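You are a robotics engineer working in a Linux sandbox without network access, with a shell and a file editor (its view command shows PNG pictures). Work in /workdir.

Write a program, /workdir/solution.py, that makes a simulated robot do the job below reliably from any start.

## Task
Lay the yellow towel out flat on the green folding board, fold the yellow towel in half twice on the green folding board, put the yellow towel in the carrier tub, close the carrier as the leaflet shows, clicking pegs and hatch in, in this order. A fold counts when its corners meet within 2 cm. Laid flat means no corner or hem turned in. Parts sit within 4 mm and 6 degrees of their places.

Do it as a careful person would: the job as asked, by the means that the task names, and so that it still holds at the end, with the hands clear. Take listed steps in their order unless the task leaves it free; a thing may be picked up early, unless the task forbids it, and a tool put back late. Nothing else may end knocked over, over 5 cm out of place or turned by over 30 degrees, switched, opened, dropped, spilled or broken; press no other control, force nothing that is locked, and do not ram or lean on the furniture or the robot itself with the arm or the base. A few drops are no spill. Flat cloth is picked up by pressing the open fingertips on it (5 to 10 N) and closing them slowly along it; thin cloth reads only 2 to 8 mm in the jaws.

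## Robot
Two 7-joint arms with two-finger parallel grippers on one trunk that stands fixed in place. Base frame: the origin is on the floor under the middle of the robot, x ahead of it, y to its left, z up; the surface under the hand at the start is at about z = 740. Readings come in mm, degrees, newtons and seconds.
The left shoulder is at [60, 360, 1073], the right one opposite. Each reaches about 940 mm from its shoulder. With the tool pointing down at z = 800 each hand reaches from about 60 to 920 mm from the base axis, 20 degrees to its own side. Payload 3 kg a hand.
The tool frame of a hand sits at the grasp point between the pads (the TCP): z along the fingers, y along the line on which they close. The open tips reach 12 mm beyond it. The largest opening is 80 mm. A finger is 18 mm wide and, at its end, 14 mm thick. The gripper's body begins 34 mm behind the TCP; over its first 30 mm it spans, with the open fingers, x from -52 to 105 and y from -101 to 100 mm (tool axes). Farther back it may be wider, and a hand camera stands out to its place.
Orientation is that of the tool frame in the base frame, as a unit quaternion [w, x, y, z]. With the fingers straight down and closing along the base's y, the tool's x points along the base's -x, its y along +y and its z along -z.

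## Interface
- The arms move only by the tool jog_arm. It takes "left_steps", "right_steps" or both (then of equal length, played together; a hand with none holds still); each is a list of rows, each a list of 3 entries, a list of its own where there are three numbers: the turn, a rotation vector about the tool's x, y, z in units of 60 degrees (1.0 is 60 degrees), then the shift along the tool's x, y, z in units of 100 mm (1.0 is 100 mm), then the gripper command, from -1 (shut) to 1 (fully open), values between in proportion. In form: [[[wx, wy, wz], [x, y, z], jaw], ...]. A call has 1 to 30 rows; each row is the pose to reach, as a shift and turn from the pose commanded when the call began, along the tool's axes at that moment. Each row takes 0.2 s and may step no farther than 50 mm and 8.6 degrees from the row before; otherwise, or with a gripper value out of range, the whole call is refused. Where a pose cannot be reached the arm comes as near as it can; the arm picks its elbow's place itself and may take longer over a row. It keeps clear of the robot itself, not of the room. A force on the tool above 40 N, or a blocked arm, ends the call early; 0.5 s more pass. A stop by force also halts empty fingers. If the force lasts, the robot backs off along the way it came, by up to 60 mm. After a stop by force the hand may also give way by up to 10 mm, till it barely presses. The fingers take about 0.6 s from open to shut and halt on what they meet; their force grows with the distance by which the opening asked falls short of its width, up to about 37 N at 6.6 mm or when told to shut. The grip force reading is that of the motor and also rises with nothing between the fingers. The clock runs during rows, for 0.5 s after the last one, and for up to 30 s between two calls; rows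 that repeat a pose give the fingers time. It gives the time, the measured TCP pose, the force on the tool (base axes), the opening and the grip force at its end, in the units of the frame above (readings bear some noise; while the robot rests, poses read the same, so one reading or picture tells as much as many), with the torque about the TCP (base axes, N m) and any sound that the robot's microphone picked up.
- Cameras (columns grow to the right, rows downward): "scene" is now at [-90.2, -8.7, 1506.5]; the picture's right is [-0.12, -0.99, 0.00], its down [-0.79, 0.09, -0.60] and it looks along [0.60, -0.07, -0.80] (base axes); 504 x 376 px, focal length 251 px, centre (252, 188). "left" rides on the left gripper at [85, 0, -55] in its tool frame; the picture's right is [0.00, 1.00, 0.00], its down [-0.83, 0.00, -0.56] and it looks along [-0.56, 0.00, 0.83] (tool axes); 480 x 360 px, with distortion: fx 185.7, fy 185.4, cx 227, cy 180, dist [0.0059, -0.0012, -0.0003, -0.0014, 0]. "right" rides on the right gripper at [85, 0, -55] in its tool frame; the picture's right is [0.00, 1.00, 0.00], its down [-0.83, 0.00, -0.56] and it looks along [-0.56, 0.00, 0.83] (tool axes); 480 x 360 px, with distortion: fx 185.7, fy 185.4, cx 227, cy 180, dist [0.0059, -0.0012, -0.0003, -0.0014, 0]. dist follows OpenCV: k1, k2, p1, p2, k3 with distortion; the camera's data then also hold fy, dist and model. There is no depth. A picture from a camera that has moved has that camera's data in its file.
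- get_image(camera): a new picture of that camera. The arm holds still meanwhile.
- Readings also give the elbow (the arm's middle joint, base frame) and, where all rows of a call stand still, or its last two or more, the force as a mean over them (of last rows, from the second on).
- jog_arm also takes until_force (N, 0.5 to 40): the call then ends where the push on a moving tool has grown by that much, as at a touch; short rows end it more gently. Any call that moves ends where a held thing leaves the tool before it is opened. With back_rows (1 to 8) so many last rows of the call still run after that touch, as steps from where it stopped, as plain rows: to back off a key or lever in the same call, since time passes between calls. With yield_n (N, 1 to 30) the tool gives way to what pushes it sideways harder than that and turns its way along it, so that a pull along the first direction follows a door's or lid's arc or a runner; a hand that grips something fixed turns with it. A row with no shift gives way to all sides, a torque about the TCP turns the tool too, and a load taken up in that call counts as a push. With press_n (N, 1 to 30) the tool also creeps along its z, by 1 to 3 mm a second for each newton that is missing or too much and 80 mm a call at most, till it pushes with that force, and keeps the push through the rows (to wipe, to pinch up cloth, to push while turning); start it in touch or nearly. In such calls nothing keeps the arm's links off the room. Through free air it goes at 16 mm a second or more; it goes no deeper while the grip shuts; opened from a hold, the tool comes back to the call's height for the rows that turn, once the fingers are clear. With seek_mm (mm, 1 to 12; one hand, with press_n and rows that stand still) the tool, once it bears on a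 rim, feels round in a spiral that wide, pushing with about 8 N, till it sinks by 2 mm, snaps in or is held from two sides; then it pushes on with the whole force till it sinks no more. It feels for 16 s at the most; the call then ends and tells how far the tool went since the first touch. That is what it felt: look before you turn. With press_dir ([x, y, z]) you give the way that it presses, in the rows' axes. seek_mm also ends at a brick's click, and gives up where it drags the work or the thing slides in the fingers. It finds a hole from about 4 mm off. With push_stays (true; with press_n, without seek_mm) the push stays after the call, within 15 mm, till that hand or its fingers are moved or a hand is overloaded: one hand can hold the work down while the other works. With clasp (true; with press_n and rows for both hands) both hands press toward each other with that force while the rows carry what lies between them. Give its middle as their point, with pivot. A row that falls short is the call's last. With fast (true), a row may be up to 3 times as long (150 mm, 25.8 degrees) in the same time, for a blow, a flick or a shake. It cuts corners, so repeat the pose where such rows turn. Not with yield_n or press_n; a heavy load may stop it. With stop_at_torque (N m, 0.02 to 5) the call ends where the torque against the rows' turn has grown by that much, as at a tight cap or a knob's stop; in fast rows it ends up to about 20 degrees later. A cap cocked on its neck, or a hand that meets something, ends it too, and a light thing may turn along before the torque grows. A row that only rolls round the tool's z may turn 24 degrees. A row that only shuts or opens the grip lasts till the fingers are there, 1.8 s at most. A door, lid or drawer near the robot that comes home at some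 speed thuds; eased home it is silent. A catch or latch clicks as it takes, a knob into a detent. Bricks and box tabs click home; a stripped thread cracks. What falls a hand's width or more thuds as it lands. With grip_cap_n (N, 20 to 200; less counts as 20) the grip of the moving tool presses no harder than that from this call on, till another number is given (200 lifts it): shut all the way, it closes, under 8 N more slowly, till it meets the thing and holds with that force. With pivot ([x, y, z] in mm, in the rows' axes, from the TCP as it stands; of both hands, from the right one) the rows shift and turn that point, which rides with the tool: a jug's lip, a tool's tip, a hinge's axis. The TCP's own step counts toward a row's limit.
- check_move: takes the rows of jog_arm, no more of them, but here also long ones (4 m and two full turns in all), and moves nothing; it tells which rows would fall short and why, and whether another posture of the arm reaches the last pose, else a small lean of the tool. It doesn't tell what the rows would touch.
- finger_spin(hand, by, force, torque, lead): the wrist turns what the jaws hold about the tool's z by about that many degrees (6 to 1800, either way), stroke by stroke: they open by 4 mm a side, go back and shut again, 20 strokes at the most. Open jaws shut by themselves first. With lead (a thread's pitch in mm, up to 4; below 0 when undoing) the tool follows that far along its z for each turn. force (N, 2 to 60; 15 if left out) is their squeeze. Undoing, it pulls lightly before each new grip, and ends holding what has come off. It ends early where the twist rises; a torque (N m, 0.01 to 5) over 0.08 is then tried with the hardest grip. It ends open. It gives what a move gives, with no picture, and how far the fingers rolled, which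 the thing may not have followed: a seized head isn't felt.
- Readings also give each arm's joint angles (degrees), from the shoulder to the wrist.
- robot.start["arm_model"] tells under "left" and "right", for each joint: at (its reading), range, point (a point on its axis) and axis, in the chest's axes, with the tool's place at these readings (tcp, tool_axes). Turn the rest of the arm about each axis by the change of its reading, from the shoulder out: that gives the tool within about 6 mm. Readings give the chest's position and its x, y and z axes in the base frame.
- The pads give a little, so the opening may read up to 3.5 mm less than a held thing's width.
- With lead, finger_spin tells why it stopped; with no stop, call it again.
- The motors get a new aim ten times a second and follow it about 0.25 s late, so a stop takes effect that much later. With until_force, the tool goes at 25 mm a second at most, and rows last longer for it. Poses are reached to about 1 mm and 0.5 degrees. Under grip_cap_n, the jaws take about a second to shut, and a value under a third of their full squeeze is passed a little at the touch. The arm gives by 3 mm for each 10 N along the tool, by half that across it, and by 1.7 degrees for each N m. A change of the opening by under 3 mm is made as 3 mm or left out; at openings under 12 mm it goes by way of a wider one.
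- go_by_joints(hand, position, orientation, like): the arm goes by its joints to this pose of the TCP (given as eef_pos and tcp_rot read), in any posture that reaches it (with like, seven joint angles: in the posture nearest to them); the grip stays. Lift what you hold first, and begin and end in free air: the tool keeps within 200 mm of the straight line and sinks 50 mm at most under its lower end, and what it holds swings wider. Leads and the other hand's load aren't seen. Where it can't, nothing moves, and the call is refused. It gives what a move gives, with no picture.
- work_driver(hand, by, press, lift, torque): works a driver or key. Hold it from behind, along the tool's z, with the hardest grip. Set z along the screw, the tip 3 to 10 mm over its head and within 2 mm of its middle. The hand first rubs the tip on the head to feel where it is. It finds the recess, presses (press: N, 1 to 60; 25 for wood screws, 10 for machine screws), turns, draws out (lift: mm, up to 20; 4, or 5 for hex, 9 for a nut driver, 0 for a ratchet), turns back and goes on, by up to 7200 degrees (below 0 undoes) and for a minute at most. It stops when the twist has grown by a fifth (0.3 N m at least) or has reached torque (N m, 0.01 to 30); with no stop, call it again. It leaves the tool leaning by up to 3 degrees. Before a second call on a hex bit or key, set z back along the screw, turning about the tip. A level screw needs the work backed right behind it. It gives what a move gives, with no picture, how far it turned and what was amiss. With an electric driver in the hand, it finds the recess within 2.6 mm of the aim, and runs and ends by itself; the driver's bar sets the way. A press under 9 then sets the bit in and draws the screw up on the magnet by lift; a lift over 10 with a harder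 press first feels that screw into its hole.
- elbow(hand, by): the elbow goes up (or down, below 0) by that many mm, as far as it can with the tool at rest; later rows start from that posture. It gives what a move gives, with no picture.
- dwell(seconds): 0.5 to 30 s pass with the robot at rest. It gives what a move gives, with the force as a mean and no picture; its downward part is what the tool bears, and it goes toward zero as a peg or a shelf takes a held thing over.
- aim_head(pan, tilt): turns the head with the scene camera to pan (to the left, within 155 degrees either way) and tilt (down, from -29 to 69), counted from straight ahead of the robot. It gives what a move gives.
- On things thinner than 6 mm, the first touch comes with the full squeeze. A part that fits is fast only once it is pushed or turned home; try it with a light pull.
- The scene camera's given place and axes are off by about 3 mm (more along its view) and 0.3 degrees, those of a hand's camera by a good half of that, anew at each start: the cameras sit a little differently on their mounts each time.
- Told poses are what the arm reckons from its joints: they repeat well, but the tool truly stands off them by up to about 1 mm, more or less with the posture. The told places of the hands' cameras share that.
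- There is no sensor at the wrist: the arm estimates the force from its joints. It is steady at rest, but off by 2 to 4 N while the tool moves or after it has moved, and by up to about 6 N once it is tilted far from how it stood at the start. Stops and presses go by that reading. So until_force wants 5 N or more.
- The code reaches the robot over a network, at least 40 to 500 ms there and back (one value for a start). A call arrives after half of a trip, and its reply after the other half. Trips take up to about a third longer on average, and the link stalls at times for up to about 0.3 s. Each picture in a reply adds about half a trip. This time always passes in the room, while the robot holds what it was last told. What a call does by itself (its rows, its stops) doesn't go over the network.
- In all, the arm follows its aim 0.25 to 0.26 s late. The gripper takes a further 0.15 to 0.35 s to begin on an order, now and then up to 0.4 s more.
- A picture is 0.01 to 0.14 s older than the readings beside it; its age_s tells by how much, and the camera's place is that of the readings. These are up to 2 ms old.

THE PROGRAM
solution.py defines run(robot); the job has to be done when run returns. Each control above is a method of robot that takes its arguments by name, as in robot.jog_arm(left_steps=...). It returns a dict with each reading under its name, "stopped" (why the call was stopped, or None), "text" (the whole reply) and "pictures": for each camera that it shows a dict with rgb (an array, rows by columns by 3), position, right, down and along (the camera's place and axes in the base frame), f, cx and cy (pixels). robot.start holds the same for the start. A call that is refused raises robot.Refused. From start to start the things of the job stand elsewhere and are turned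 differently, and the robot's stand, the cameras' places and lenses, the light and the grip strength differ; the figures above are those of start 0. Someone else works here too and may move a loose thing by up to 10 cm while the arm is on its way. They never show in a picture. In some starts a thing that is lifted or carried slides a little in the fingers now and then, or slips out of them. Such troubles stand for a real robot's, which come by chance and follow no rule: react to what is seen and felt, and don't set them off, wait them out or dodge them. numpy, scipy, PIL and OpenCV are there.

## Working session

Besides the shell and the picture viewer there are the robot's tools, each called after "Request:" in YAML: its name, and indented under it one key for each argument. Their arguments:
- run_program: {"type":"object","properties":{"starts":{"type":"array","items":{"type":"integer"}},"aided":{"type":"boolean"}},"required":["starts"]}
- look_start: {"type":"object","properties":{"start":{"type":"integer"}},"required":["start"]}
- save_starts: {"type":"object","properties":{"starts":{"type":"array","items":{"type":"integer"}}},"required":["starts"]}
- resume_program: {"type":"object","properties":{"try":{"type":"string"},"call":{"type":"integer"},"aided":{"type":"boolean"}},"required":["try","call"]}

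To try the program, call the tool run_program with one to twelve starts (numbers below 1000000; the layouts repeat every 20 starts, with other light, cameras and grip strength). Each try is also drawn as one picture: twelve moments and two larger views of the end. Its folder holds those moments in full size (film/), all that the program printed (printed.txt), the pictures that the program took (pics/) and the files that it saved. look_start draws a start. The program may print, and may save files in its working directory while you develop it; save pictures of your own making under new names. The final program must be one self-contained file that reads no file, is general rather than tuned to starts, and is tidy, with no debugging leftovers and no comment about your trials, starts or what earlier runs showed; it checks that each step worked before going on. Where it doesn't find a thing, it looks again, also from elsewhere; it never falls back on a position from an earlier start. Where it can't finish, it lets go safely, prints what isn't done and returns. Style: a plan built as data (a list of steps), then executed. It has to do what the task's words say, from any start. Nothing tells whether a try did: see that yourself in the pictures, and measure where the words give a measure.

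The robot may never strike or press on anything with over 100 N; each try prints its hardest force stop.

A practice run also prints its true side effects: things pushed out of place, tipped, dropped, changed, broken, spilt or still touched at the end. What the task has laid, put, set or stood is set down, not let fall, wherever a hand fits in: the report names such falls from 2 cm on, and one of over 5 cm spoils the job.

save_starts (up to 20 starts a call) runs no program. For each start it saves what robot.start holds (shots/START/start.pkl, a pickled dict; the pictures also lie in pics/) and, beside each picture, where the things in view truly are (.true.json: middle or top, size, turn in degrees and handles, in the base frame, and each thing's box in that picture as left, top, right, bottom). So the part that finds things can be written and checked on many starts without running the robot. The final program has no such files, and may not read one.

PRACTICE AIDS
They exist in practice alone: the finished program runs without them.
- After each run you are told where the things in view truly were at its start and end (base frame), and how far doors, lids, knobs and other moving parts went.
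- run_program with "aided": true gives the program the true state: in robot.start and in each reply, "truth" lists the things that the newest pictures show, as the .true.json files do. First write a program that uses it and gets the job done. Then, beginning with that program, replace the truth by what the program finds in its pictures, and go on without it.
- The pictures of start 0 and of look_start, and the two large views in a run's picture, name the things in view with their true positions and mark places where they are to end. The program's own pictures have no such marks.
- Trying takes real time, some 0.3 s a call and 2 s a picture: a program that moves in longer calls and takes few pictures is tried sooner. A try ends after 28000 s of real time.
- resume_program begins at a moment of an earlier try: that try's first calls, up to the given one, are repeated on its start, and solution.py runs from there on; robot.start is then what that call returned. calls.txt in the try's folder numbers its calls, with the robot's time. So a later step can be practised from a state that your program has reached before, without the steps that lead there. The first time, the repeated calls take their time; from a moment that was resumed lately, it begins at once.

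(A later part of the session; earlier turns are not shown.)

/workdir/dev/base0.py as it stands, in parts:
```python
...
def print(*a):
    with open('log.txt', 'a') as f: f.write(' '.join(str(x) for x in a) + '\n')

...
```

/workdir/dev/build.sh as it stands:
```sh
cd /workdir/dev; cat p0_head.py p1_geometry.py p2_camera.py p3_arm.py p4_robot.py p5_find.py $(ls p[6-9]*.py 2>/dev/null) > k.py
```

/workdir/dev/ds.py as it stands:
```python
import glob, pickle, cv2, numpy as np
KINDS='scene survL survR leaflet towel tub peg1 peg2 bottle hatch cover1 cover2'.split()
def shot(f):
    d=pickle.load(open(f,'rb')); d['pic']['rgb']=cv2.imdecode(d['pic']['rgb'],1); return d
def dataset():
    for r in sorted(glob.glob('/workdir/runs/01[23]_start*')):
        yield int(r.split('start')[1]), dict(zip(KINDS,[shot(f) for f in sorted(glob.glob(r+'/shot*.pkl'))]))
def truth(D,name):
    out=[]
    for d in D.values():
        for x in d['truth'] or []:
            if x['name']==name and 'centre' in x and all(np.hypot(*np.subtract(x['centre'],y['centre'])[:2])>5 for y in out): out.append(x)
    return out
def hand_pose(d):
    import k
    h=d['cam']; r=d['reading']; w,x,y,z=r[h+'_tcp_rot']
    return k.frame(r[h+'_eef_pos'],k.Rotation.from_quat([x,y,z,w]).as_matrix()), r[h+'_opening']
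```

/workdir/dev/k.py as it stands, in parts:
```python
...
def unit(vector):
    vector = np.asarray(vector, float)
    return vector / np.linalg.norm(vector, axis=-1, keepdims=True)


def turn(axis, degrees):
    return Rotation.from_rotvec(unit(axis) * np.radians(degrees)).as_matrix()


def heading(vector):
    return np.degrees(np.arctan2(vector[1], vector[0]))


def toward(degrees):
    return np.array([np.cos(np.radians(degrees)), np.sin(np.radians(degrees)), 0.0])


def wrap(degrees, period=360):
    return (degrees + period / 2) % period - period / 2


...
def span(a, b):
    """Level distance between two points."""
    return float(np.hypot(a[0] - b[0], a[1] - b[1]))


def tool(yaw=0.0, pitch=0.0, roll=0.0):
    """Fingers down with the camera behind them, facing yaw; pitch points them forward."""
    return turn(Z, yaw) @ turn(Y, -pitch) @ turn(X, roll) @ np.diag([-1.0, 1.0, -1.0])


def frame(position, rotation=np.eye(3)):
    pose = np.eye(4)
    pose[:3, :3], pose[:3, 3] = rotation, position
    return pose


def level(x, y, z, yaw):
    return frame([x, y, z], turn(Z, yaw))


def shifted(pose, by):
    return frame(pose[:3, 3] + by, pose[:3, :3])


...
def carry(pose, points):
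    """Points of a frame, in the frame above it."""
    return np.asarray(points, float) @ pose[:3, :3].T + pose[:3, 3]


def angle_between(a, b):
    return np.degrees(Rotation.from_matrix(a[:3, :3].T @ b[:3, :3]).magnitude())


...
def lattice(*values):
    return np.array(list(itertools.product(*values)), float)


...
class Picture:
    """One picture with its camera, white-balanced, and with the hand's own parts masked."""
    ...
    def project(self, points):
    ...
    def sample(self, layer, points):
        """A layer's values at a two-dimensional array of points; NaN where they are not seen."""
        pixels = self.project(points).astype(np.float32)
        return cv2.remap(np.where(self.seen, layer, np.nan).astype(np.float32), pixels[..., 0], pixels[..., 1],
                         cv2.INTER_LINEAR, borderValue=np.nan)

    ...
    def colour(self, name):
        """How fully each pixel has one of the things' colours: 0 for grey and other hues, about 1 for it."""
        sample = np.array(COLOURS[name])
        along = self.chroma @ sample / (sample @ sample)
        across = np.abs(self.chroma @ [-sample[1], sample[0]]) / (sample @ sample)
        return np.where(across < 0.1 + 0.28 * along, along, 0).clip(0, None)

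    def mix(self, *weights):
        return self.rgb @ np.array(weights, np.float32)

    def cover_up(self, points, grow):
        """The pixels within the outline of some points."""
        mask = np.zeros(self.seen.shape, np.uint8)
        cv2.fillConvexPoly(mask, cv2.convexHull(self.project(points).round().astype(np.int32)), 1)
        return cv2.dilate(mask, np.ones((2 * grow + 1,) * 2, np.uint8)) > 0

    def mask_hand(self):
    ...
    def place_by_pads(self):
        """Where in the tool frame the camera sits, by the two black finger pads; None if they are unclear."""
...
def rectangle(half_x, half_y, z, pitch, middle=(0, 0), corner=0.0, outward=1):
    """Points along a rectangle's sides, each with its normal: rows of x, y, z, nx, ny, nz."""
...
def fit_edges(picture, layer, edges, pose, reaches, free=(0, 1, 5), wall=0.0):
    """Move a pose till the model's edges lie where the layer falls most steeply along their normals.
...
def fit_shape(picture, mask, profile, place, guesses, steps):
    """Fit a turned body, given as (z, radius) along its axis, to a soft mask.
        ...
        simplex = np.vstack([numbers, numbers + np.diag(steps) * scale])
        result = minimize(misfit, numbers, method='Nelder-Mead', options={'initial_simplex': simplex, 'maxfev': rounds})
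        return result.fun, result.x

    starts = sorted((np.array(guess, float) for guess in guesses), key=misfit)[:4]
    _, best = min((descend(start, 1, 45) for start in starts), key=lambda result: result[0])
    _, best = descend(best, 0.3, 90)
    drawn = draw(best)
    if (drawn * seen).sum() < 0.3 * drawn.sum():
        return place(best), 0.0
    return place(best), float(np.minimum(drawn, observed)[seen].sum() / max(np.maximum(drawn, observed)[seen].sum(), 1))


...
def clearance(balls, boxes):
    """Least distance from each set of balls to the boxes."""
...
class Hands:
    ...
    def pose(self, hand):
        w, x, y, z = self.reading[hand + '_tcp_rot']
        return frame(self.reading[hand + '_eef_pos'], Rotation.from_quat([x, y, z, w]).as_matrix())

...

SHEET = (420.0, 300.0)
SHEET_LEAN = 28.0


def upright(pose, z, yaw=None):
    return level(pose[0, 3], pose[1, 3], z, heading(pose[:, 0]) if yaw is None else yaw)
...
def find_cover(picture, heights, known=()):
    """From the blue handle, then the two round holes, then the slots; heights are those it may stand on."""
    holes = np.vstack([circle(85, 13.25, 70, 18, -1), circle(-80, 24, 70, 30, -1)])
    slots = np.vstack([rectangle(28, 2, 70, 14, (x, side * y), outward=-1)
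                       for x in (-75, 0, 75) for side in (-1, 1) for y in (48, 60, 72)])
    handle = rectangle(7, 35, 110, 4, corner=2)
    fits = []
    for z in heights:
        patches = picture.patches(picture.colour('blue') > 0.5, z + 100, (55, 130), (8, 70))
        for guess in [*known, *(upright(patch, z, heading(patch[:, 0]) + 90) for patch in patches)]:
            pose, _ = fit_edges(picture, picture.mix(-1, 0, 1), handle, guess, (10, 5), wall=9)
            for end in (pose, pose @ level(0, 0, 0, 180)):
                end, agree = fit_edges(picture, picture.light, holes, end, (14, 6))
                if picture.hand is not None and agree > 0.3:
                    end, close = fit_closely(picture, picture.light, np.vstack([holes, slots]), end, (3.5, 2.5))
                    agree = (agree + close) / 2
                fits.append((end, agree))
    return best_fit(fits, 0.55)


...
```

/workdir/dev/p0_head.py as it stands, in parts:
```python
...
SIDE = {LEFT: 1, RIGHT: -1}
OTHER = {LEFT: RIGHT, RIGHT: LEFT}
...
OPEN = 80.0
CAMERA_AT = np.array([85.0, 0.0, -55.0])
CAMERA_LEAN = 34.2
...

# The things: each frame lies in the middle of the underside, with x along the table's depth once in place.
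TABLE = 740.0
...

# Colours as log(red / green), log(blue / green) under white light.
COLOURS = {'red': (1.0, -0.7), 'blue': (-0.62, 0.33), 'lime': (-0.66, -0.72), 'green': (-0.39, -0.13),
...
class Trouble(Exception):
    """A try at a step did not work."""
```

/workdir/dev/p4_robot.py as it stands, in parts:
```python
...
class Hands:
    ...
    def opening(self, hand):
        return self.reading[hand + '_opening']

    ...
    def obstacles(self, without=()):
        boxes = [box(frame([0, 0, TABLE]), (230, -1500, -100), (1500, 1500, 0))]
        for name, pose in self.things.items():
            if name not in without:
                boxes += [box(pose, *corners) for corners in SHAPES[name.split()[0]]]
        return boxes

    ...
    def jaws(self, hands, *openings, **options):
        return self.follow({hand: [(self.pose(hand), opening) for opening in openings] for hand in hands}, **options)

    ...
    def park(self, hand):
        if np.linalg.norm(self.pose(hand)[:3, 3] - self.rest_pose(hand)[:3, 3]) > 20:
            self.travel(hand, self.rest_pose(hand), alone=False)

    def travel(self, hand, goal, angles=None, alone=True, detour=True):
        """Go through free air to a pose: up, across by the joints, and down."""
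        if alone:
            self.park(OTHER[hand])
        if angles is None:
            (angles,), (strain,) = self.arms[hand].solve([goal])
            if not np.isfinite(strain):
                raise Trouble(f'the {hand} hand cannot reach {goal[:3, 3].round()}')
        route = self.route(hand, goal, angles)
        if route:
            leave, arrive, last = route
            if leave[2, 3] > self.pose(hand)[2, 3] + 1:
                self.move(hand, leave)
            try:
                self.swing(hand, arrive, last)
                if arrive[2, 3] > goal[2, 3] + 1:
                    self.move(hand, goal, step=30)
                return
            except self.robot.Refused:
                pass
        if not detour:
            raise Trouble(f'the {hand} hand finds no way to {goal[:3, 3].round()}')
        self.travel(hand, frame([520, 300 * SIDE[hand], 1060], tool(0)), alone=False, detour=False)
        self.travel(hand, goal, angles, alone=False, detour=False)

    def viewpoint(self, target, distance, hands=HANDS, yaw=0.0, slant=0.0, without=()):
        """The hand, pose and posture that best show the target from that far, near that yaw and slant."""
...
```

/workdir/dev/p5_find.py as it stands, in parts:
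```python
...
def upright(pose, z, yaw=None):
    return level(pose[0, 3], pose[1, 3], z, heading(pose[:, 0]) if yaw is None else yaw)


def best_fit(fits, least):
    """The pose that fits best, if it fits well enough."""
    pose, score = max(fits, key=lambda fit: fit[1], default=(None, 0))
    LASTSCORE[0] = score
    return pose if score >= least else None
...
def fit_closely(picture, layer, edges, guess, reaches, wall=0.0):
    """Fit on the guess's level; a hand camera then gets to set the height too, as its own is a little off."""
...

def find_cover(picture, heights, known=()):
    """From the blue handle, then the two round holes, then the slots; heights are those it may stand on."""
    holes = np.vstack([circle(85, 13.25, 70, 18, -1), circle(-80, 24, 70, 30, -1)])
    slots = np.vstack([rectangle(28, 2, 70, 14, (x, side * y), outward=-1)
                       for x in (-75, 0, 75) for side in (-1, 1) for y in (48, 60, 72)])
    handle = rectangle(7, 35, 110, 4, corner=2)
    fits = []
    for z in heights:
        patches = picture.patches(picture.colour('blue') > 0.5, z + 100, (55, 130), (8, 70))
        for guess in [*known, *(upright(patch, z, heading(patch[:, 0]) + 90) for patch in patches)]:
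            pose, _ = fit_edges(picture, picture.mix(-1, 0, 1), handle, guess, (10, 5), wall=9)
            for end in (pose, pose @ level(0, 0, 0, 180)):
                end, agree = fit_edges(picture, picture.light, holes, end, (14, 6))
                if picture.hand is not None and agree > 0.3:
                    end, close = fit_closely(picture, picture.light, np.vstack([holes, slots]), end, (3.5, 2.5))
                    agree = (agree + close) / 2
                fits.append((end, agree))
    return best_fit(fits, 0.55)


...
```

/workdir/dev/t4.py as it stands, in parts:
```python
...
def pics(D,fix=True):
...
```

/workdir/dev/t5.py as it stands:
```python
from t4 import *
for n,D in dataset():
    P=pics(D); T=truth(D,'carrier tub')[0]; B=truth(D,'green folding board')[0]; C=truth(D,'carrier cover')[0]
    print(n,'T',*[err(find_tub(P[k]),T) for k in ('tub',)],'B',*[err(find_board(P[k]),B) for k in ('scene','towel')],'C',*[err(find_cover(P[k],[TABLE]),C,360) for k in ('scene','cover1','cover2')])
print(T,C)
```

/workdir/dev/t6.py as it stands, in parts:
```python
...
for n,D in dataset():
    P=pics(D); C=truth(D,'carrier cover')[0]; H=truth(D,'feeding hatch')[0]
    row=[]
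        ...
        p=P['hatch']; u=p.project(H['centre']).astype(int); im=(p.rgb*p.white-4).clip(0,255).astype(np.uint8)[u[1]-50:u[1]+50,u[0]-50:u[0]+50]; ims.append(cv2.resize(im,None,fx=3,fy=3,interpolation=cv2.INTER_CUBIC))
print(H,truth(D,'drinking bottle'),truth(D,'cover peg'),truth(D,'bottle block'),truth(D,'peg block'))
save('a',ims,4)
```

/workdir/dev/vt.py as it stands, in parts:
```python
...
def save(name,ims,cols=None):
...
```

View /workdir/v/a.png

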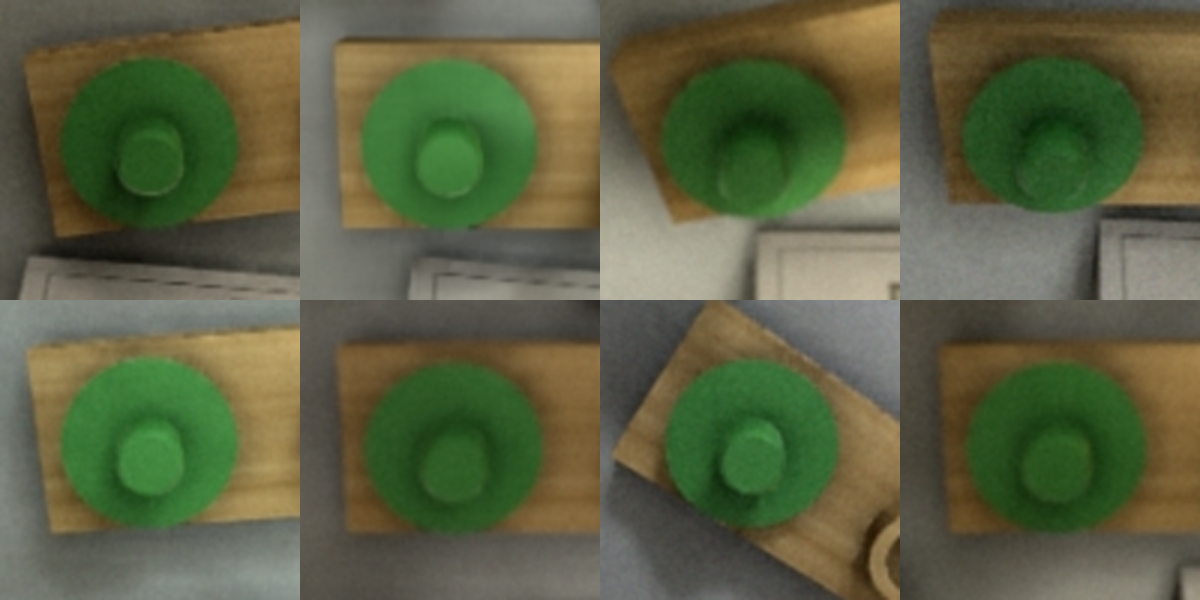

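```bash
cd /workdir/dev
python3 - <<'E'
s=open('p0_head.py').read()
a=s.index('# The things:'); b=s.index('# Colours as')
s=s[:a]+'''# The large things: each frame lies in the middle of the underside, with x along the table's depth once in place.
TABLE = 740.0
BOARD_TOP = TABLE + 16
PLATE = 73.0
SHEET = (420.0, 300.0)
SHEET_LEAN = 28.0

# The small parts are turned bodies, as (z, radius); each frame lies in the middle of what the jaws take.
PROFILES = {
    'peg': ((-26.5, 2.5), (-24.5, 4), (-8.5, 4), (-8.5, 10), (8.5, 10)),
    'hatch': ((-19.5, 23), (-11, 23), (-11, 28), (-8, 28), (-8, 10), (8, 10)),
    'bottle': ((-60, 3), (-43, 3), (-43, 13), (-32, 13), (-32, 17), (32, 17)),
}
RADII = {'peg': 10.0, 'hatch': 10.0, 'bottle': 17.0}

# Boxes that hold each thing, by two corners.
SHAPES = {
    'board': [((-150, -205, 0), (150, 205, 16))],
    'tub': [((-128, -98, 0), (128, 98, 62)), ((-159, -16, 38), (159, 16, 53))],
    'cover': [((-128, -98, 0), (128, 98, PLATE)), ((-132, -102, 0), (132, 102, 13)),
              ((-159, -16, 0), (159, 16, 8.5)), ((-7, -35, PLATE), (7, 35, 110))],
    'leaflet': [((0, -210, -6), (300, 210, 2)), ((140, -210, -70), (300, 210, 0))],
    'peg-block': [((-50, -28, 0), (50, 28, 22))],
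    'bottle-block': [((-70, -32, 0), (70, 32, 22)), ((-52, -18, 0), (52, 18, 34))],
    'peg': [((-10, -10, -8.5), (10, 10, 8.5)), ((-4, -4, -26.5), (4, 4, 0))],
    'hatch': [((-26, -26, -19.5), (26, 26, -8)), ((-10, -10, -8), (10, 10, 8))],
    'bottle': [((-17, -17, -43), (17, 17, 32)), ((-4, -4, -60), (4, 4, 0))],
}

'''+s[b:]
open('p0_head.py','w').write(s)
s=open('p5_find.py').read()
s=s.replace('''SHEET = (420.0, 300.0)
SHEET_LEAN = 28.0


''','').replace("13.25, 70,","13.25, PLATE,").replace("24, 70,","24, PLATE,").replace("28, 2, 70,","28, 2, PLATE,")
s+='''

def part_mask(picture, kind):
    """From 0 to 1, how much of each pixel shows a small part of that kind."""
    if kind == 'peg':
        return np.clip((picture.colour('red') - 0.35) / 0.4, 0, 1)
    green = np.clip((picture.colour('lime') - 0.25) / 0.45, 0, 1)
    if kind == 'hatch':
        return green
    tint = cv2.GaussianBlur(picture.chroma, (0, 0), 0.8)
    pale = tint[..., 1] - tint[..., 0]
    return np.maximum(green, np.clip((pale - 0.06) / 0.08, 0, 1) * (pale < 0.55) * (tint[..., 1] > -0.02))


def lying(x, y, z, yaw):
    """A turned body with its tip toward yaw and its x up."""
    return frame([x, y, z], turn(Z, yaw) @ turn(Y, -90))


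def fit_part(picture, mask, kind, guess, turns=(0,)):
    """Fit a lying or standing part on the level of the guess."""
    x, y, z = guess[:3, 3]
    profile = PROFILES[kind][2:] if kind == 'bottle' else PROFILES[kind]
    if abs(guess[2, 2]) > 0.7:
        return fit_shape(picture, mask, profile, lambda at: frame([*at, z], guess[:3, :3]), [(x, y)], (4, 4))
    guesses = [(x, y, heading(-guess[:, 2]) + by) for by in turns]
    return fit_shape(picture, mask, profile, lambda at: lying(at[0], at[1], z, at[2]), guesses, (4, 4, 15))
'''
open('p5_find.py','w').write(s)
s=open('p2_camera.py').read()
s=s.replace('''    if (drawn * seen).sum() < 0.3 * drawn.sum():
        return place(best), 0.0
    return place(best), float(np.minimum(drawn, observed)[seen].sum() / max(np.maximum(drawn, observed)[seen].sum(), 1))''','''    if (drawn * seen).sum() < 0.3 * drawn.sum():
        return place(best), 0.0
    near = seen & (cv2.dilate(drawn, np.ones((2 * int(slack / 2) + 1,) * 2)) > 0)
    return place(best), float(np.minimum(drawn, observed)[near].sum() / max(np.maximum(drawn, observed)[near].sum(), 1))''')
open('p2_camera.py','w').write(s)
E
sh build.sh; cat > t7.py <<'E'
from t4 import *
ims=[]
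def tpose(kind,t):
    c=np.array(t['centre'])
    if kind=='hatch': return frame([c[0],c[1],781.5])
    if t['tilt']<10: return frame([c[0],c[1],836-32])
    yaw=t['yaw']+(90 if kind=='bottle' else 0)
    return lying(*(c-toward(yaw)*(14 if kind=='bottle' else 9)),yaw)
if __name__=='__main__':
  for n,D in dataset():
    P=pics(D); print(n,end=' ')
    for kind,name,keys in (('peg','cover peg',('peg1','peg2')),('bottle','drinking bottle',('bottle',)),('hatch','feeding hatch',('hatch',))):
        for k in keys:
            p=P[k]; t=min(truth(D,name),key=lambda t:np.linalg.norm(p.project(t['centre'])-[227,180])); T=tpose(kind,t)
            m=part_mask(p,kind); pose,s=fit_part(p,m,kind,shifted(T,[3,-3,0]),range(0,360,30))
            e=carry(np.linalg.inv(T),pose[:3,3]); print(kind[0],'(%4.1f %4.1f %3.0f|%.2f)'%(e[2] if abs(T[2,2])<.5 else e[0],e[1],angle_between(T,pose),s),end=' ')
            if kind=='bottle':
                u=p.project(t['centre']).astype(int); w=np.s_[u[1]-60:u[1]+60,u[0]-60:u[0]+60]; ims+=[(p.rgb*p.white-4).clip(0,255).astype(np.uint8)[w],(m[w]*255).astype(np.uint8)]
                p=P['scene']; u=p.project(t['centre']).astype(int); w=np.s_[u[1]-20:u[1]+20,u[0]-20:u[0]+20]; ims+=[cv2.resize(i,None,fx=3,fy=3,interpolation=0) for i in ((p.rgb*p.white-4).clip(0,255).astype(np.uint8)[w],(part_mask(p,kind)[w]*255).astype(np.uint8))]
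    print()
  save('a',ims,12)
E
time python3 t7.py
```

```text
21 p ( 2.1 -1.0   3|0.81) p (79.7 -31.8  69|0.00) b (-7.4  0.2 179|0.87) h (-0.5 -0.8   0|0.96) 
28 p (-1.4 -0.9   1|0.80) p (-0.8 -1.5   1|0.80) b (-3.3  0.9   0|0.78) h ( 0.0 -0.6   0|0.95) 
107 p ( 0.2 -1.0   0|0.85) p (-1.2 -0.3   0|0.87) b (-22.3 -0.0   1|0.67) h ( 1.0  0.8   0|0.93) 
132 p ( 0.1  0.3   0|0.84) p (-0.1  1.0   2|0.83) b (-0.9  1.0   0|0.84) h (-1.4 -0.3   0|0.93) 
153 p ( 0.3 -0.0   0|0.83) p (-0.5  1.1   1|0.84) b ( 1.9  0.3   0|0.90) h (-1.4 -1.5   0|0.96) 
175 p ( 0.3 -1.4   1|0.85) p (-0.1 -1.5   1|0.79) b ( 0.5 -2.6   1|0.91) h ( 0.6  0.5   0|0.95) 
198 p ( 0.5  0.9   0|0.78) p (-1.8 -0.4   3|0.84) b ( 1.2  0.4   1|0.91) h (-1.1 -0.1   0|0.97) 
219 p (-0.2  0.6   0|0.81) p (-1.3  1.5   0|0.82) b (-2.3  1.1   0|0.89) h ( 0.7  0.8   0|0.94) 
23 p (-2.0 -1.5   1|0.83) p (-0.9 -1.0   2|0.77) b (-4.1 -1.4   0|0.80) h (-1.9 -2.0   0|0.94) 
44 p ( 1.1  0.1   0|0.81) p (-0.4  1.7   1|0.81) b (-8.9  1.3 179|0.86) h (-1.9  0.3   0|0.94) 
65 p ( 0.1 -2.0   0|0.84) p ( 0.7 -0.1   2|0.84) b (-8.8 -1.8 179|0.86) h ( 0.1  0.8   0|0.91) 
86 p (-1.1  0.2   1|0.76) p (-1.5  1.5   1|0.83) b ( 1.6 -0.6   1|0.88) h ( 0.8 -0.4   0|0.95) 
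real	0m4.197s
user	0m4.233s
sys	0m0.187s
```

View /workdir/v/a.png

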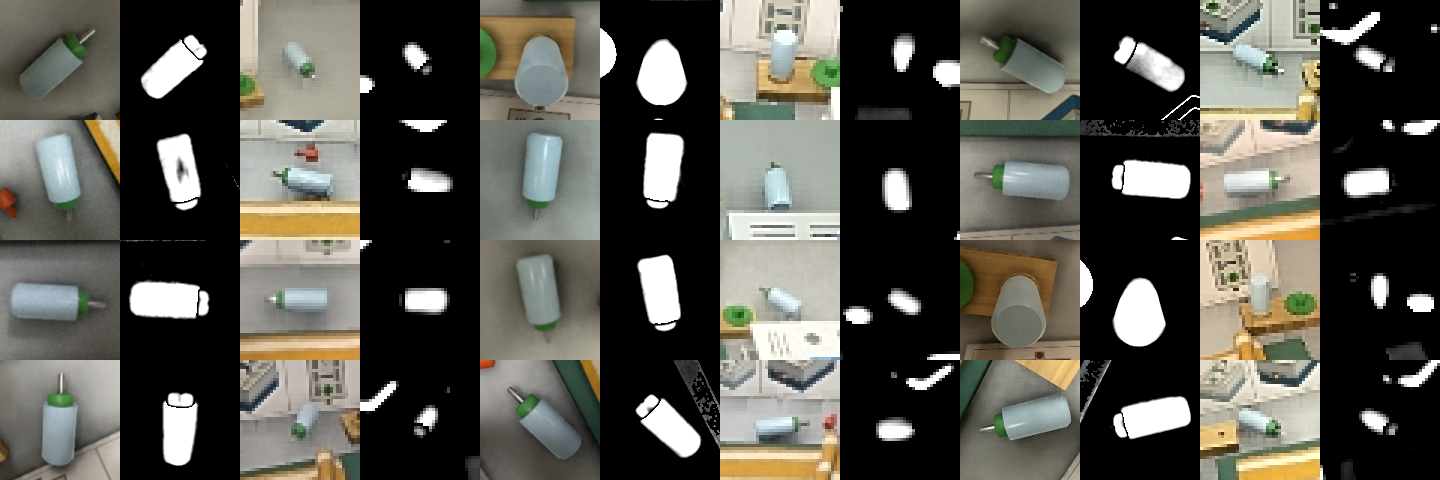

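```bash
cd /workdir/dev; python3 - <<'E'
s=open('p5_find.py').read()
a=s.index('def part_mask')
s=s[:a]+'''def find_block(picture, kind, known=()):
    _, (half_x, half_y, top) = SHAPES[kind][0]
    wood = picture.colour('wood')
    wood = np.where(wood < 1.9, wood, 0).clip(0, 0.8)
    if kind == 'bottle-block':
        wood = np.maximum(wood, picture.colour('lime').clip(0, 0.8))
    solid = cv2.morphologyEx((wood > 0.5).astype(np.uint8), cv2.MORPH_OPEN, np.ones((3, 3))) > 0
    patches = picture.patches(solid, TABLE + top / 2, (2 * half_x - 15, 2 * half_x + 22), (2 * half_y - 10, 105))
    edges = rectangle(half_x, half_y, top, 6, corner=3)
    return best_fit([fit_edges(picture, wood, edges, guess, (12, 6), wall=top)
                     for guess in [*known, *(upright(patch, TABLE) for patch in patches)]], 0.6)


def part_mask(picture, kind):
    """From 0 to 1, how much of each pixel shows the body of a small part of that kind."""
    if kind == 'peg':
        return np.clip((picture.colour('red') - 0.45) / 0.4, 0, 1)
    if kind == 'hatch':
        return np.clip((picture.colour('lime') - 0.25) / 0.45, 0, 1)
    tint = cv2.GaussianBlur(picture.chroma, (0, 0), 0.8)
    pale = tint[..., 1] - tint[..., 0]
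    return np.clip((pale - 0.06) / 0.08, 0, 1) * (pale < 0.55) * (tint[..., 1] > -0.02)


def lying(x, y, z, yaw):
    """A turned body with its tip toward yaw and its x up."""
    return frame([x, y, z], turn(Z, yaw) @ turn(Y, -90))


def fit_part(picture, mask, kind, guess, turns=(0,)):
    """Fit a lying or standing part on the level of the guess; the bottle's cap tells which way it lies."""
    x, y, z = guess[:3, 3]
    profile = PROFILES[kind][-2:] if kind == 'bottle' else PROFILES[kind]
    if abs(guess[2, 2]) > 0.7:
        return fit_shape(picture, mask, profile, lambda at: frame([*at, z], guess[:3, :3]), [(x, y)], (4, 4))
    guesses = [(x, y, heading(-guess[:, 2]) + by) for by in turns]
    pose, overlap = fit_shape(picture, mask, profile, lambda at: lying(at[0], at[1], z, at[2]), guesses, (4, 4, 15))
    if kind == 'bottle':
        cap = lattice([0, 6, 12], [-6, 0, 6], [-35, -38, -41])
        ahead, behind = np.nansum(picture.sample(picture.colour('lime'), carry(pose, [cap, cap * [1, 1, -1]])), 1)
        pose = pose @ frame([0, 0, 0], turn(X, 180 * (behind > ahead + 1)))
    return pose, overlap


def stances(kind, floor):
    """The ways in which a part can rest on a thing, as poses above its top."""
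    if kind == 'hatch':
        return [frame([0, 0, 19.5])]
    if floor == kind + '-block':
        return [frame([0, 0, 8.5 if kind == 'peg' else 42])]
    return [lying(0, 0, RADII[kind], 0)] + [frame([0, 0, 8.5], turn(X, 180))] * (kind == 'peg')


def kind_of(name):
    return name.split()[0]


class Eyes:
    """The cameras, and the places of the things as they show them."""

    def __init__(self, robot, hands):
        self.robot, self.hands, self.things = robot, hands, hands.things
        self.white = {}
        self.mounts = {hand: [] for hand in HANDS}

    def take(self, camera):
        raw = self.robot.get_image(camera=camera)['pictures'][camera]
        held = (self.hands.pose(camera), self.hands.opening(camera)) if camera in HANDS else ()
        picture = Picture(raw, self.white.get(camera), *held)
        self.white[camera] = picture.white
        if held:
            mount = picture.place_by_pads() if picture.opening > OPEN - 1 else None
            if mount is not None:
                self.mounts[camera].append(mount)
            picture.mask_hand()
            if self.mounts[camera]:
                picture.position += picture.hand[:3, :3] @ (np.median(self.mounts[camera], 0) - CAMERA_AT)
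        return picture

    def overviews(self):
        """Pictures of the whole table: from the head, then from the hands at more and more places."""
        for hand in HANDS:
            self.hands.park(hand)
        yield self.take('scene')
        for x, y, yaw in ((480, 230, 0), (620, 400, -30), (620, 60, 0), (420, 450, 0)):
            for hand in HANDS:
                rotation = tool(yaw * SIDE[hand], 20 - CAMERA_LEAN)
                self.hands.travel(hand, frame([x, y * SIDE[hand], 1120] - rotation @ CAMERA_AT, rotation))
                yield self.take(hand)

    def tops(self):
        """The heights of the level tops on which something may rest."""
        return {'table': TABLE, **{name: pose[2, 3] + SHAPES[name][0][1][2] for name, pose in self.things.items()
                                   if name in ('board', 'cover', 'peg-block', 'bottle-block')}}

    def floor(self, point):
        """The name of the highest top at a place."""
        over = [(z, name) for name, z in self.tops().items() if name == 'table'
                or (np.abs(carry(np.linalg.inv(self.things[name]), point)[:2]) < SHAPES[name][0][1][:2]).all()]
        return max(over)[1]

    def in_sight(self, picture, point, without):
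        sight = point + np.outer(np.arange(15, 300, 8), unit(picture.position - point))
        return clearance(np.hstack([sight, np.zeros((len(sight), 1))])[None], self.hands.obstacles(without))[0] > -4

    def find_part(self, picture, name, known):
        kind = kind_of(name)
        mask = part_mask(picture, kind)
        fits = [fit_part(picture, mask, kind, pose) for pose in known]
        if not fits or fits[0][1] < 0.72:
            sizes = {'peg': ((14, 55), (10, 42)), 'hatch': ((45, 90), (35, 75)), 'bottle': ((32, 135), (25, 70))}[kind]
            for floor, z in self.tops().items():
                for stance in stances(kind, floor):
                    for patch in picture.patches(mask > 0.5, z + stance[2, 3], *sizes):
                        if self.floor(patch[:3, 3]) == floor and self.in_sight(picture, patch[:3, 3], [name]):
                            guess = patch @ frame([0, 0, 0], stance[:3, :3])
                            fits.append(fit_part(picture, mask, kind, guess, range(0, 360, 30)))
        others = [pose for other, pose in self.things.items() if other != name and kind_of(other) == kind]
        return best_fit([(pose, overlap) for pose, overlap in fits
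                         if all(span(pose[:3, 3], other[:3, 3]) > 18 for other in others)], 0.55)

    def find(self, picture, name):
        """Note a thing's place if the picture shows it."""
        known = [self.things[name]] if name in self.things else []
        seen = picture.seen
        if name != 'leaflet' and 'leaflet' in self.things:
            picture.seen = seen & ~picture.cover_up(carry(self.things['leaflet'], lattice([22, 300], [-205, 205], [0])), 0)
        if kind_of(name) in PROFILES:
            pose = self.find_part(picture, name, known)
        elif name == 'cover':
            pose = find_cover(picture, known)
        elif name.endswith('block'):
            pose = find_block(picture, name, known)
        else:
            pose = {'board': find_board, 'tub': find_tub, 'leaflet': find_leaflet}[name](picture, known)
        picture.seen = seen
        if pose is not None:
            self.things[name] = pose
        return pose is not None

    def survey(self, needed, wanted=()):
        """Look over the table till all that is needed has been seen."""
        missing = set(needed)
        for count, picture in enumerate(self.overviews()):
            for name in (*wanted, *needed):
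                if (name in missing or name in wanted) and self.find(picture, name):
                    missing.discard(name)
            if not missing and (count >= 2 or not wanted):
                return
        raise Trouble(f"not to be seen: {', '.join(sorted(missing))}")

    def look(self, name):
        """Look at a thing from close by, searching for it first if it is not where it was."""
        distance, height = {'board': (330, 16), 'tub': (230, 62), 'cover': (230, PLATE)}.get(name, (180, 0))
        for _ in range(4):
            if name in self.things:
                before = self.things[name][:3, 3]
                hand, pose, angles = self.hands.viewpoint(before + height * Z, distance, slant=0 if height else 17,
                                                          without=[name])
                self.hands.travel(hand, pose, angles, opening=OPEN)
                if self.find(self.take(hand), name):
                    if span(self.things[name][:3, 3], before) < 45:
                        return self.things[name]
                    continue
            self.survey([name])
        raise Trouble(f'the {name} cannot be made out')
'''
s=s.replace('''def find_cover(picture, heights, known=()):
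    """From the blue handle, then the two round holes, then the slots; heights are those it may stand on."""''','''def find_cover(picture, known=()):
    """From the blue handle, then the two round holes, then the slots."""''')
s=s.replace('''    for z in heights:
        patches = picture.patches(picture.colour('blue') > 0.5, z + 100, (55, 130), (8, 70))
        for guess in [*known, *(upright(patch, z, heading(patch[:, 0]) + 90) for patch in patches)]:
            pose, _ = fit_edges(picture, picture.mix(-1, 0, 1), handle, guess, (10, 5), wall=9)
            for end in (pose, pose @ level(0, 0, 0, 180)):
                end, agree = fit_edges(picture, picture.light, holes, end, (14, 6))
                if picture.hand is not None and agree > 0.3:
                    end, close = fit_closely(picture, picture.light, np.vstack([holes, slots]), end, (3.5, 2.5))
                    agree = (agree + close) / 2
                fits.append((end, agree))
    return best_fit(fits, 0.55)
''','''    for guess in guesses:
        for end in (guess, guess @ level(0, 0, 0, 180)):
            pose, agree = fit_edges(picture, picture.light, holes, end, (14, 6))
            if picture.hand is not None and agree > 0.3:
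                pose, agree = fit_closely(picture, picture.light, np.vstack([holes, slots]), pose, (3.5, 2.5))
            fits.append((pose, agree))
    return best_fit(fits, 0.6)
''').replace('''    fits = []
    for guess in guesses:
        for end''','''    guesses, fits = list(known), []
    for z in {TABLE, *(pose[2, 3] for pose in known)}:
        for patch in picture.patches(picture.colour('blue') > 0.5, z + 100, (55, 130), (8, 70)):
            guess = upright(patch, z, heading(patch[:, 0]) + 90)
            guesses.append(fit_edges(picture, picture.mix(-1, 0, 1), handle, guess, (10, 5), wall=9)[0])
    for guess in guesses:
        for end''')
open('p5_find.py','w').write(s)
s=open('p4_robot.py').read()
s=s.replace("def travel(self, hand, goal, angles=None, alone=True, detour=True):","def travel(self, hand, goal, angles=None, opening=None, alone=True, detour=True):")
s=s.replace('''            self.park(OTHER[hand])
        if angles is None:''','''            self.park(OTHER[hand])
        if opening is not None and abs(opening - self.grip[hand]) > 1:
            self.jaws([hand], opening)
        if angles is None:''')
open('p4_robot.py','w').write(s)
E
sh build.sh; cat > t8.py <<'E'
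from t4 import *; from t7 import tpose; import time
class FH(Hands):
    def __init__(s): s.things={}
NAMES={'leaflet':'leaflet','board':'green folding board','tub':'carrier tub','cover':'carrier cover','peg-block':'peg block','bottle-block':'bottle block','hatch':'feeding hatch','bottle':'drinking bottle','peg 1':'cover peg','peg 2':'cover peg'}
def e2(D,name,pose):
    T=truth(D,NAMES[name]); kind=kind_of(name)
    if not T: return '?'
    if kind in PROFILES:
        t=min([tpose(kind,t) for t in T],key=lambda t:span(t[:3,3],pose[:3,3])); a=np.degrees(np.arccos(np.clip(t[:3,2]@pose[:3,2],-1,1)))
    else:
        t=level(*T[0]['centre'][:2],740,T[0]['yaw']+90*(not name.endswith('block')))
        if name=='leaflet': t=t@frame([-90,0,0])
        a=abs(wrap(heading(pose[:,0])-heading(t[:,0]),360 if name=='cover' else 180))
    return '%.0f/%.0f'%(np.linalg.norm(t[:3,3]-pose[:3,3]),a)
if __name__=='__main__':
  print(*NAMES)
  for n,D in dataset():
    P=pics(D); E=Eyes(None,FH())
    for k in ('scene','survL','survR'):
        t=time.time(); print('%3d %s'%(n,k[-1]),*['%7s'%(e2(D,name,E.things[name]) if E.find(P[k],name) else '-') for name in NAMES],'%.1fs'%(time.time()-t))
E
time python3 t8.py
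```

```text
leaflet board tub cover peg-block bottle-block hatch bottle peg 1 peg 2
 21 e     6/1     7/0     7/0     5/1     8/1     6/1     4/0  23/166       -       - 0.5s
 21 L     1/0     6/0     1/0       -     2/2     2/0     2/0       -       -       - 0.4s
 21 R     4/0     5/0       -     3/0     3/0     2/0     2/0       -       -       - 0.6s
 28 e     9/0     8/0     6/0     4/0     9/1     8/1     6/0   89/90       -       - 0.3s
 28 L     5/0     4/0     1/0       -     1/1     2/0     4/0     2/0       -       - 0.6s
 28 R     5/0     4/0       -     2/0     1/0     2/0     2/0       -       -       - 0.3s
107 e     7/1     7/0     5/0     6/0     6/0     8/1     7/0       -       -       - 0.4s
107 L     1/0     3/0     1/0       -     1/0     2/0     0/0    26/4       -       - 0.4s
107 R     2/0     6/0       -     1/0     4/0     4/0     1/0   35/54       -       - 0.3s
132 e     8/0     9/0     5/0     6/0     7/1     9/0     8/0    9/19       -       - 1.0s
132 L     7/1     7/0    12/1       -     4/1     7/1    10/0    10/3       -       - 0.5s
132 R     4/0     3/0       -     1/0     1/0     2/1     3/0     4/1       -       - 0.3s
153 e    12/0     7/1     8/0     9/1     5/2       -    27/0     9/4       -       - 0.3s
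153 L     5/0     4/0     2/0       -     2/0       -    38/0       -       -       - 0.5s
153 R     5/0     3/0       -     2/0     1/0     2/0    24/0     1/0       -       - 0.4s
175 e     9/1     9/0     3/0     6/0     4/2     8/1     8/0     8/1       -       - 0.4s
175 L     7/1     5/0     2/0       -     1/1       -       -     4/2       -       - 0.5s
175 R     3/0     4/0    17/2     1/0     2/1     1/0     1/0     4/1       -       - 0.5s
198 e    11/0    11/0     8/0     9/0    13/0    12/0    11/0     9/3       -       - 0.5s
198 L     3/1     4/0     1/0       -     3/3     3/0     3/0     2/2       -       - 0.4s
198 R     2/0     4/0       -     1/0     2/1     0/0     2/0     2/2   6/145       - 0.5s
219 e    22/0    15/0    19/0     9/0    18/3    15/2    14/0 240/133       -       - 0.5s
219 L       -     5/0     2/0       -     3/1     4/1       -       -       -       - 0.3s
219 R     1/0     4/0       -     2/0     7/0     5/0     2/0       -       -       - 0.4s
 23 e     9/1     7/0    11/0     4/0     9/2     7/0    12/0   98/90       -       - 0.9s
 23 L     3/0       -     3/0       -     2/1     6/0       -       -       -       - 0.5s
 23 R     6/0     5/0       -     3/0     5/0     4/0     4/0   73/90     6/9       - 0.4s
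 44 e     3/0     3/0     5/0     1/0     2/2     2/1     5/0  33/166       -       - 0.5s
 44 L     1/0     6/0     2/0       -     1/2     4/0       -  37/179       -       - 0.3s
 44 R     7/0     5/0       -     2/0     2/0     2/0     4/0    10/3   7/130       - 0.4s
 65 e     9/0     2/0    11/0     7/1     6/1     5/3     8/0    15/6       -       - 0.5s
 65 L     4/0     4/0     3/0       -     3/0     5/1     4/0     9/3       -       - 0.2s
 65 R     2/0     7/0       -     1/0     3/1     5/0     2/0     4/3       -       - 0.2s
 86 e     3/0     4/0     4/0     4/0     2/3     2/0     4/0       -       -       - 0.4s
 86 L     3/0     7/0     1/0       -     1/2     6/1       -       -       -       - 0.4s
 86 R     3/0     4/0       -     2/0     2/0     3/0     4/0       -       -       - 0.5s
real	0m18.962s
user	0m17.737s
sys	0m0.991s
```

```bash
cd /workdir/dev; cat > t9.py <<'E'
from t4 import *
ims=[]
for n,D in dataset():
    if n not in (21,107,219,44,86,23): continue
    P=pics(D)
    for kind,name in (('peg','cover peg'),('bottle','drinking bottle')):
      for k in ('scene','survR','peg1')[:3 if kind=='peg' else 2]:
        p=P[k]; t=min(truth(D,name),key=lambda t:np.linalg.norm(p.project(t['centre'])-[227,180])); u=p.project(t['centre']).astype(int); r=20; w=np.s_[max(u[1]-r,0):u[1]+r,max(u[0]-r,0):u[0]+r]
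        lay=(p.colour('red')/1.2).clip(0,1) if kind=='peg' else part_mask(p,kind)
        ims+=[cv2.resize(i,None,fx=4,fy=4,interpolation=0) for i in ((p.rgb*p.white-4).clip(0,255).astype(np.uint8)[w],(lay[w]*255).astype(np.uint8))]
        if kind=='peg': print(n,k,p.colour('red')[w].max().round(2),(p.colour('red')[w]>.35).sum(),end='; ')
    print()
save('a',ims,10)
E
python3 t9.py
```

```text
21 scene 0.62 9; 21 survR 1.08 79; 21 peg1 1.59 559; 
107 scene 0.87 13; 107 survR 1.29 91; 107 peg1 1.53 680; 
219 scene 0.56 6; 219 survR 0.84 74; 219 peg1 1.23 578; 
23 scene 0.91 25; 23 survR 1.17 127; 23 peg1 1.3 644; 
44 scene 0.77 21; 44 survR 0.9 49; 44 peg1 1.12 552; 
86 scene 0.5 6; 86 survR 0.97 88; 86 peg1 1.19 587; 
```

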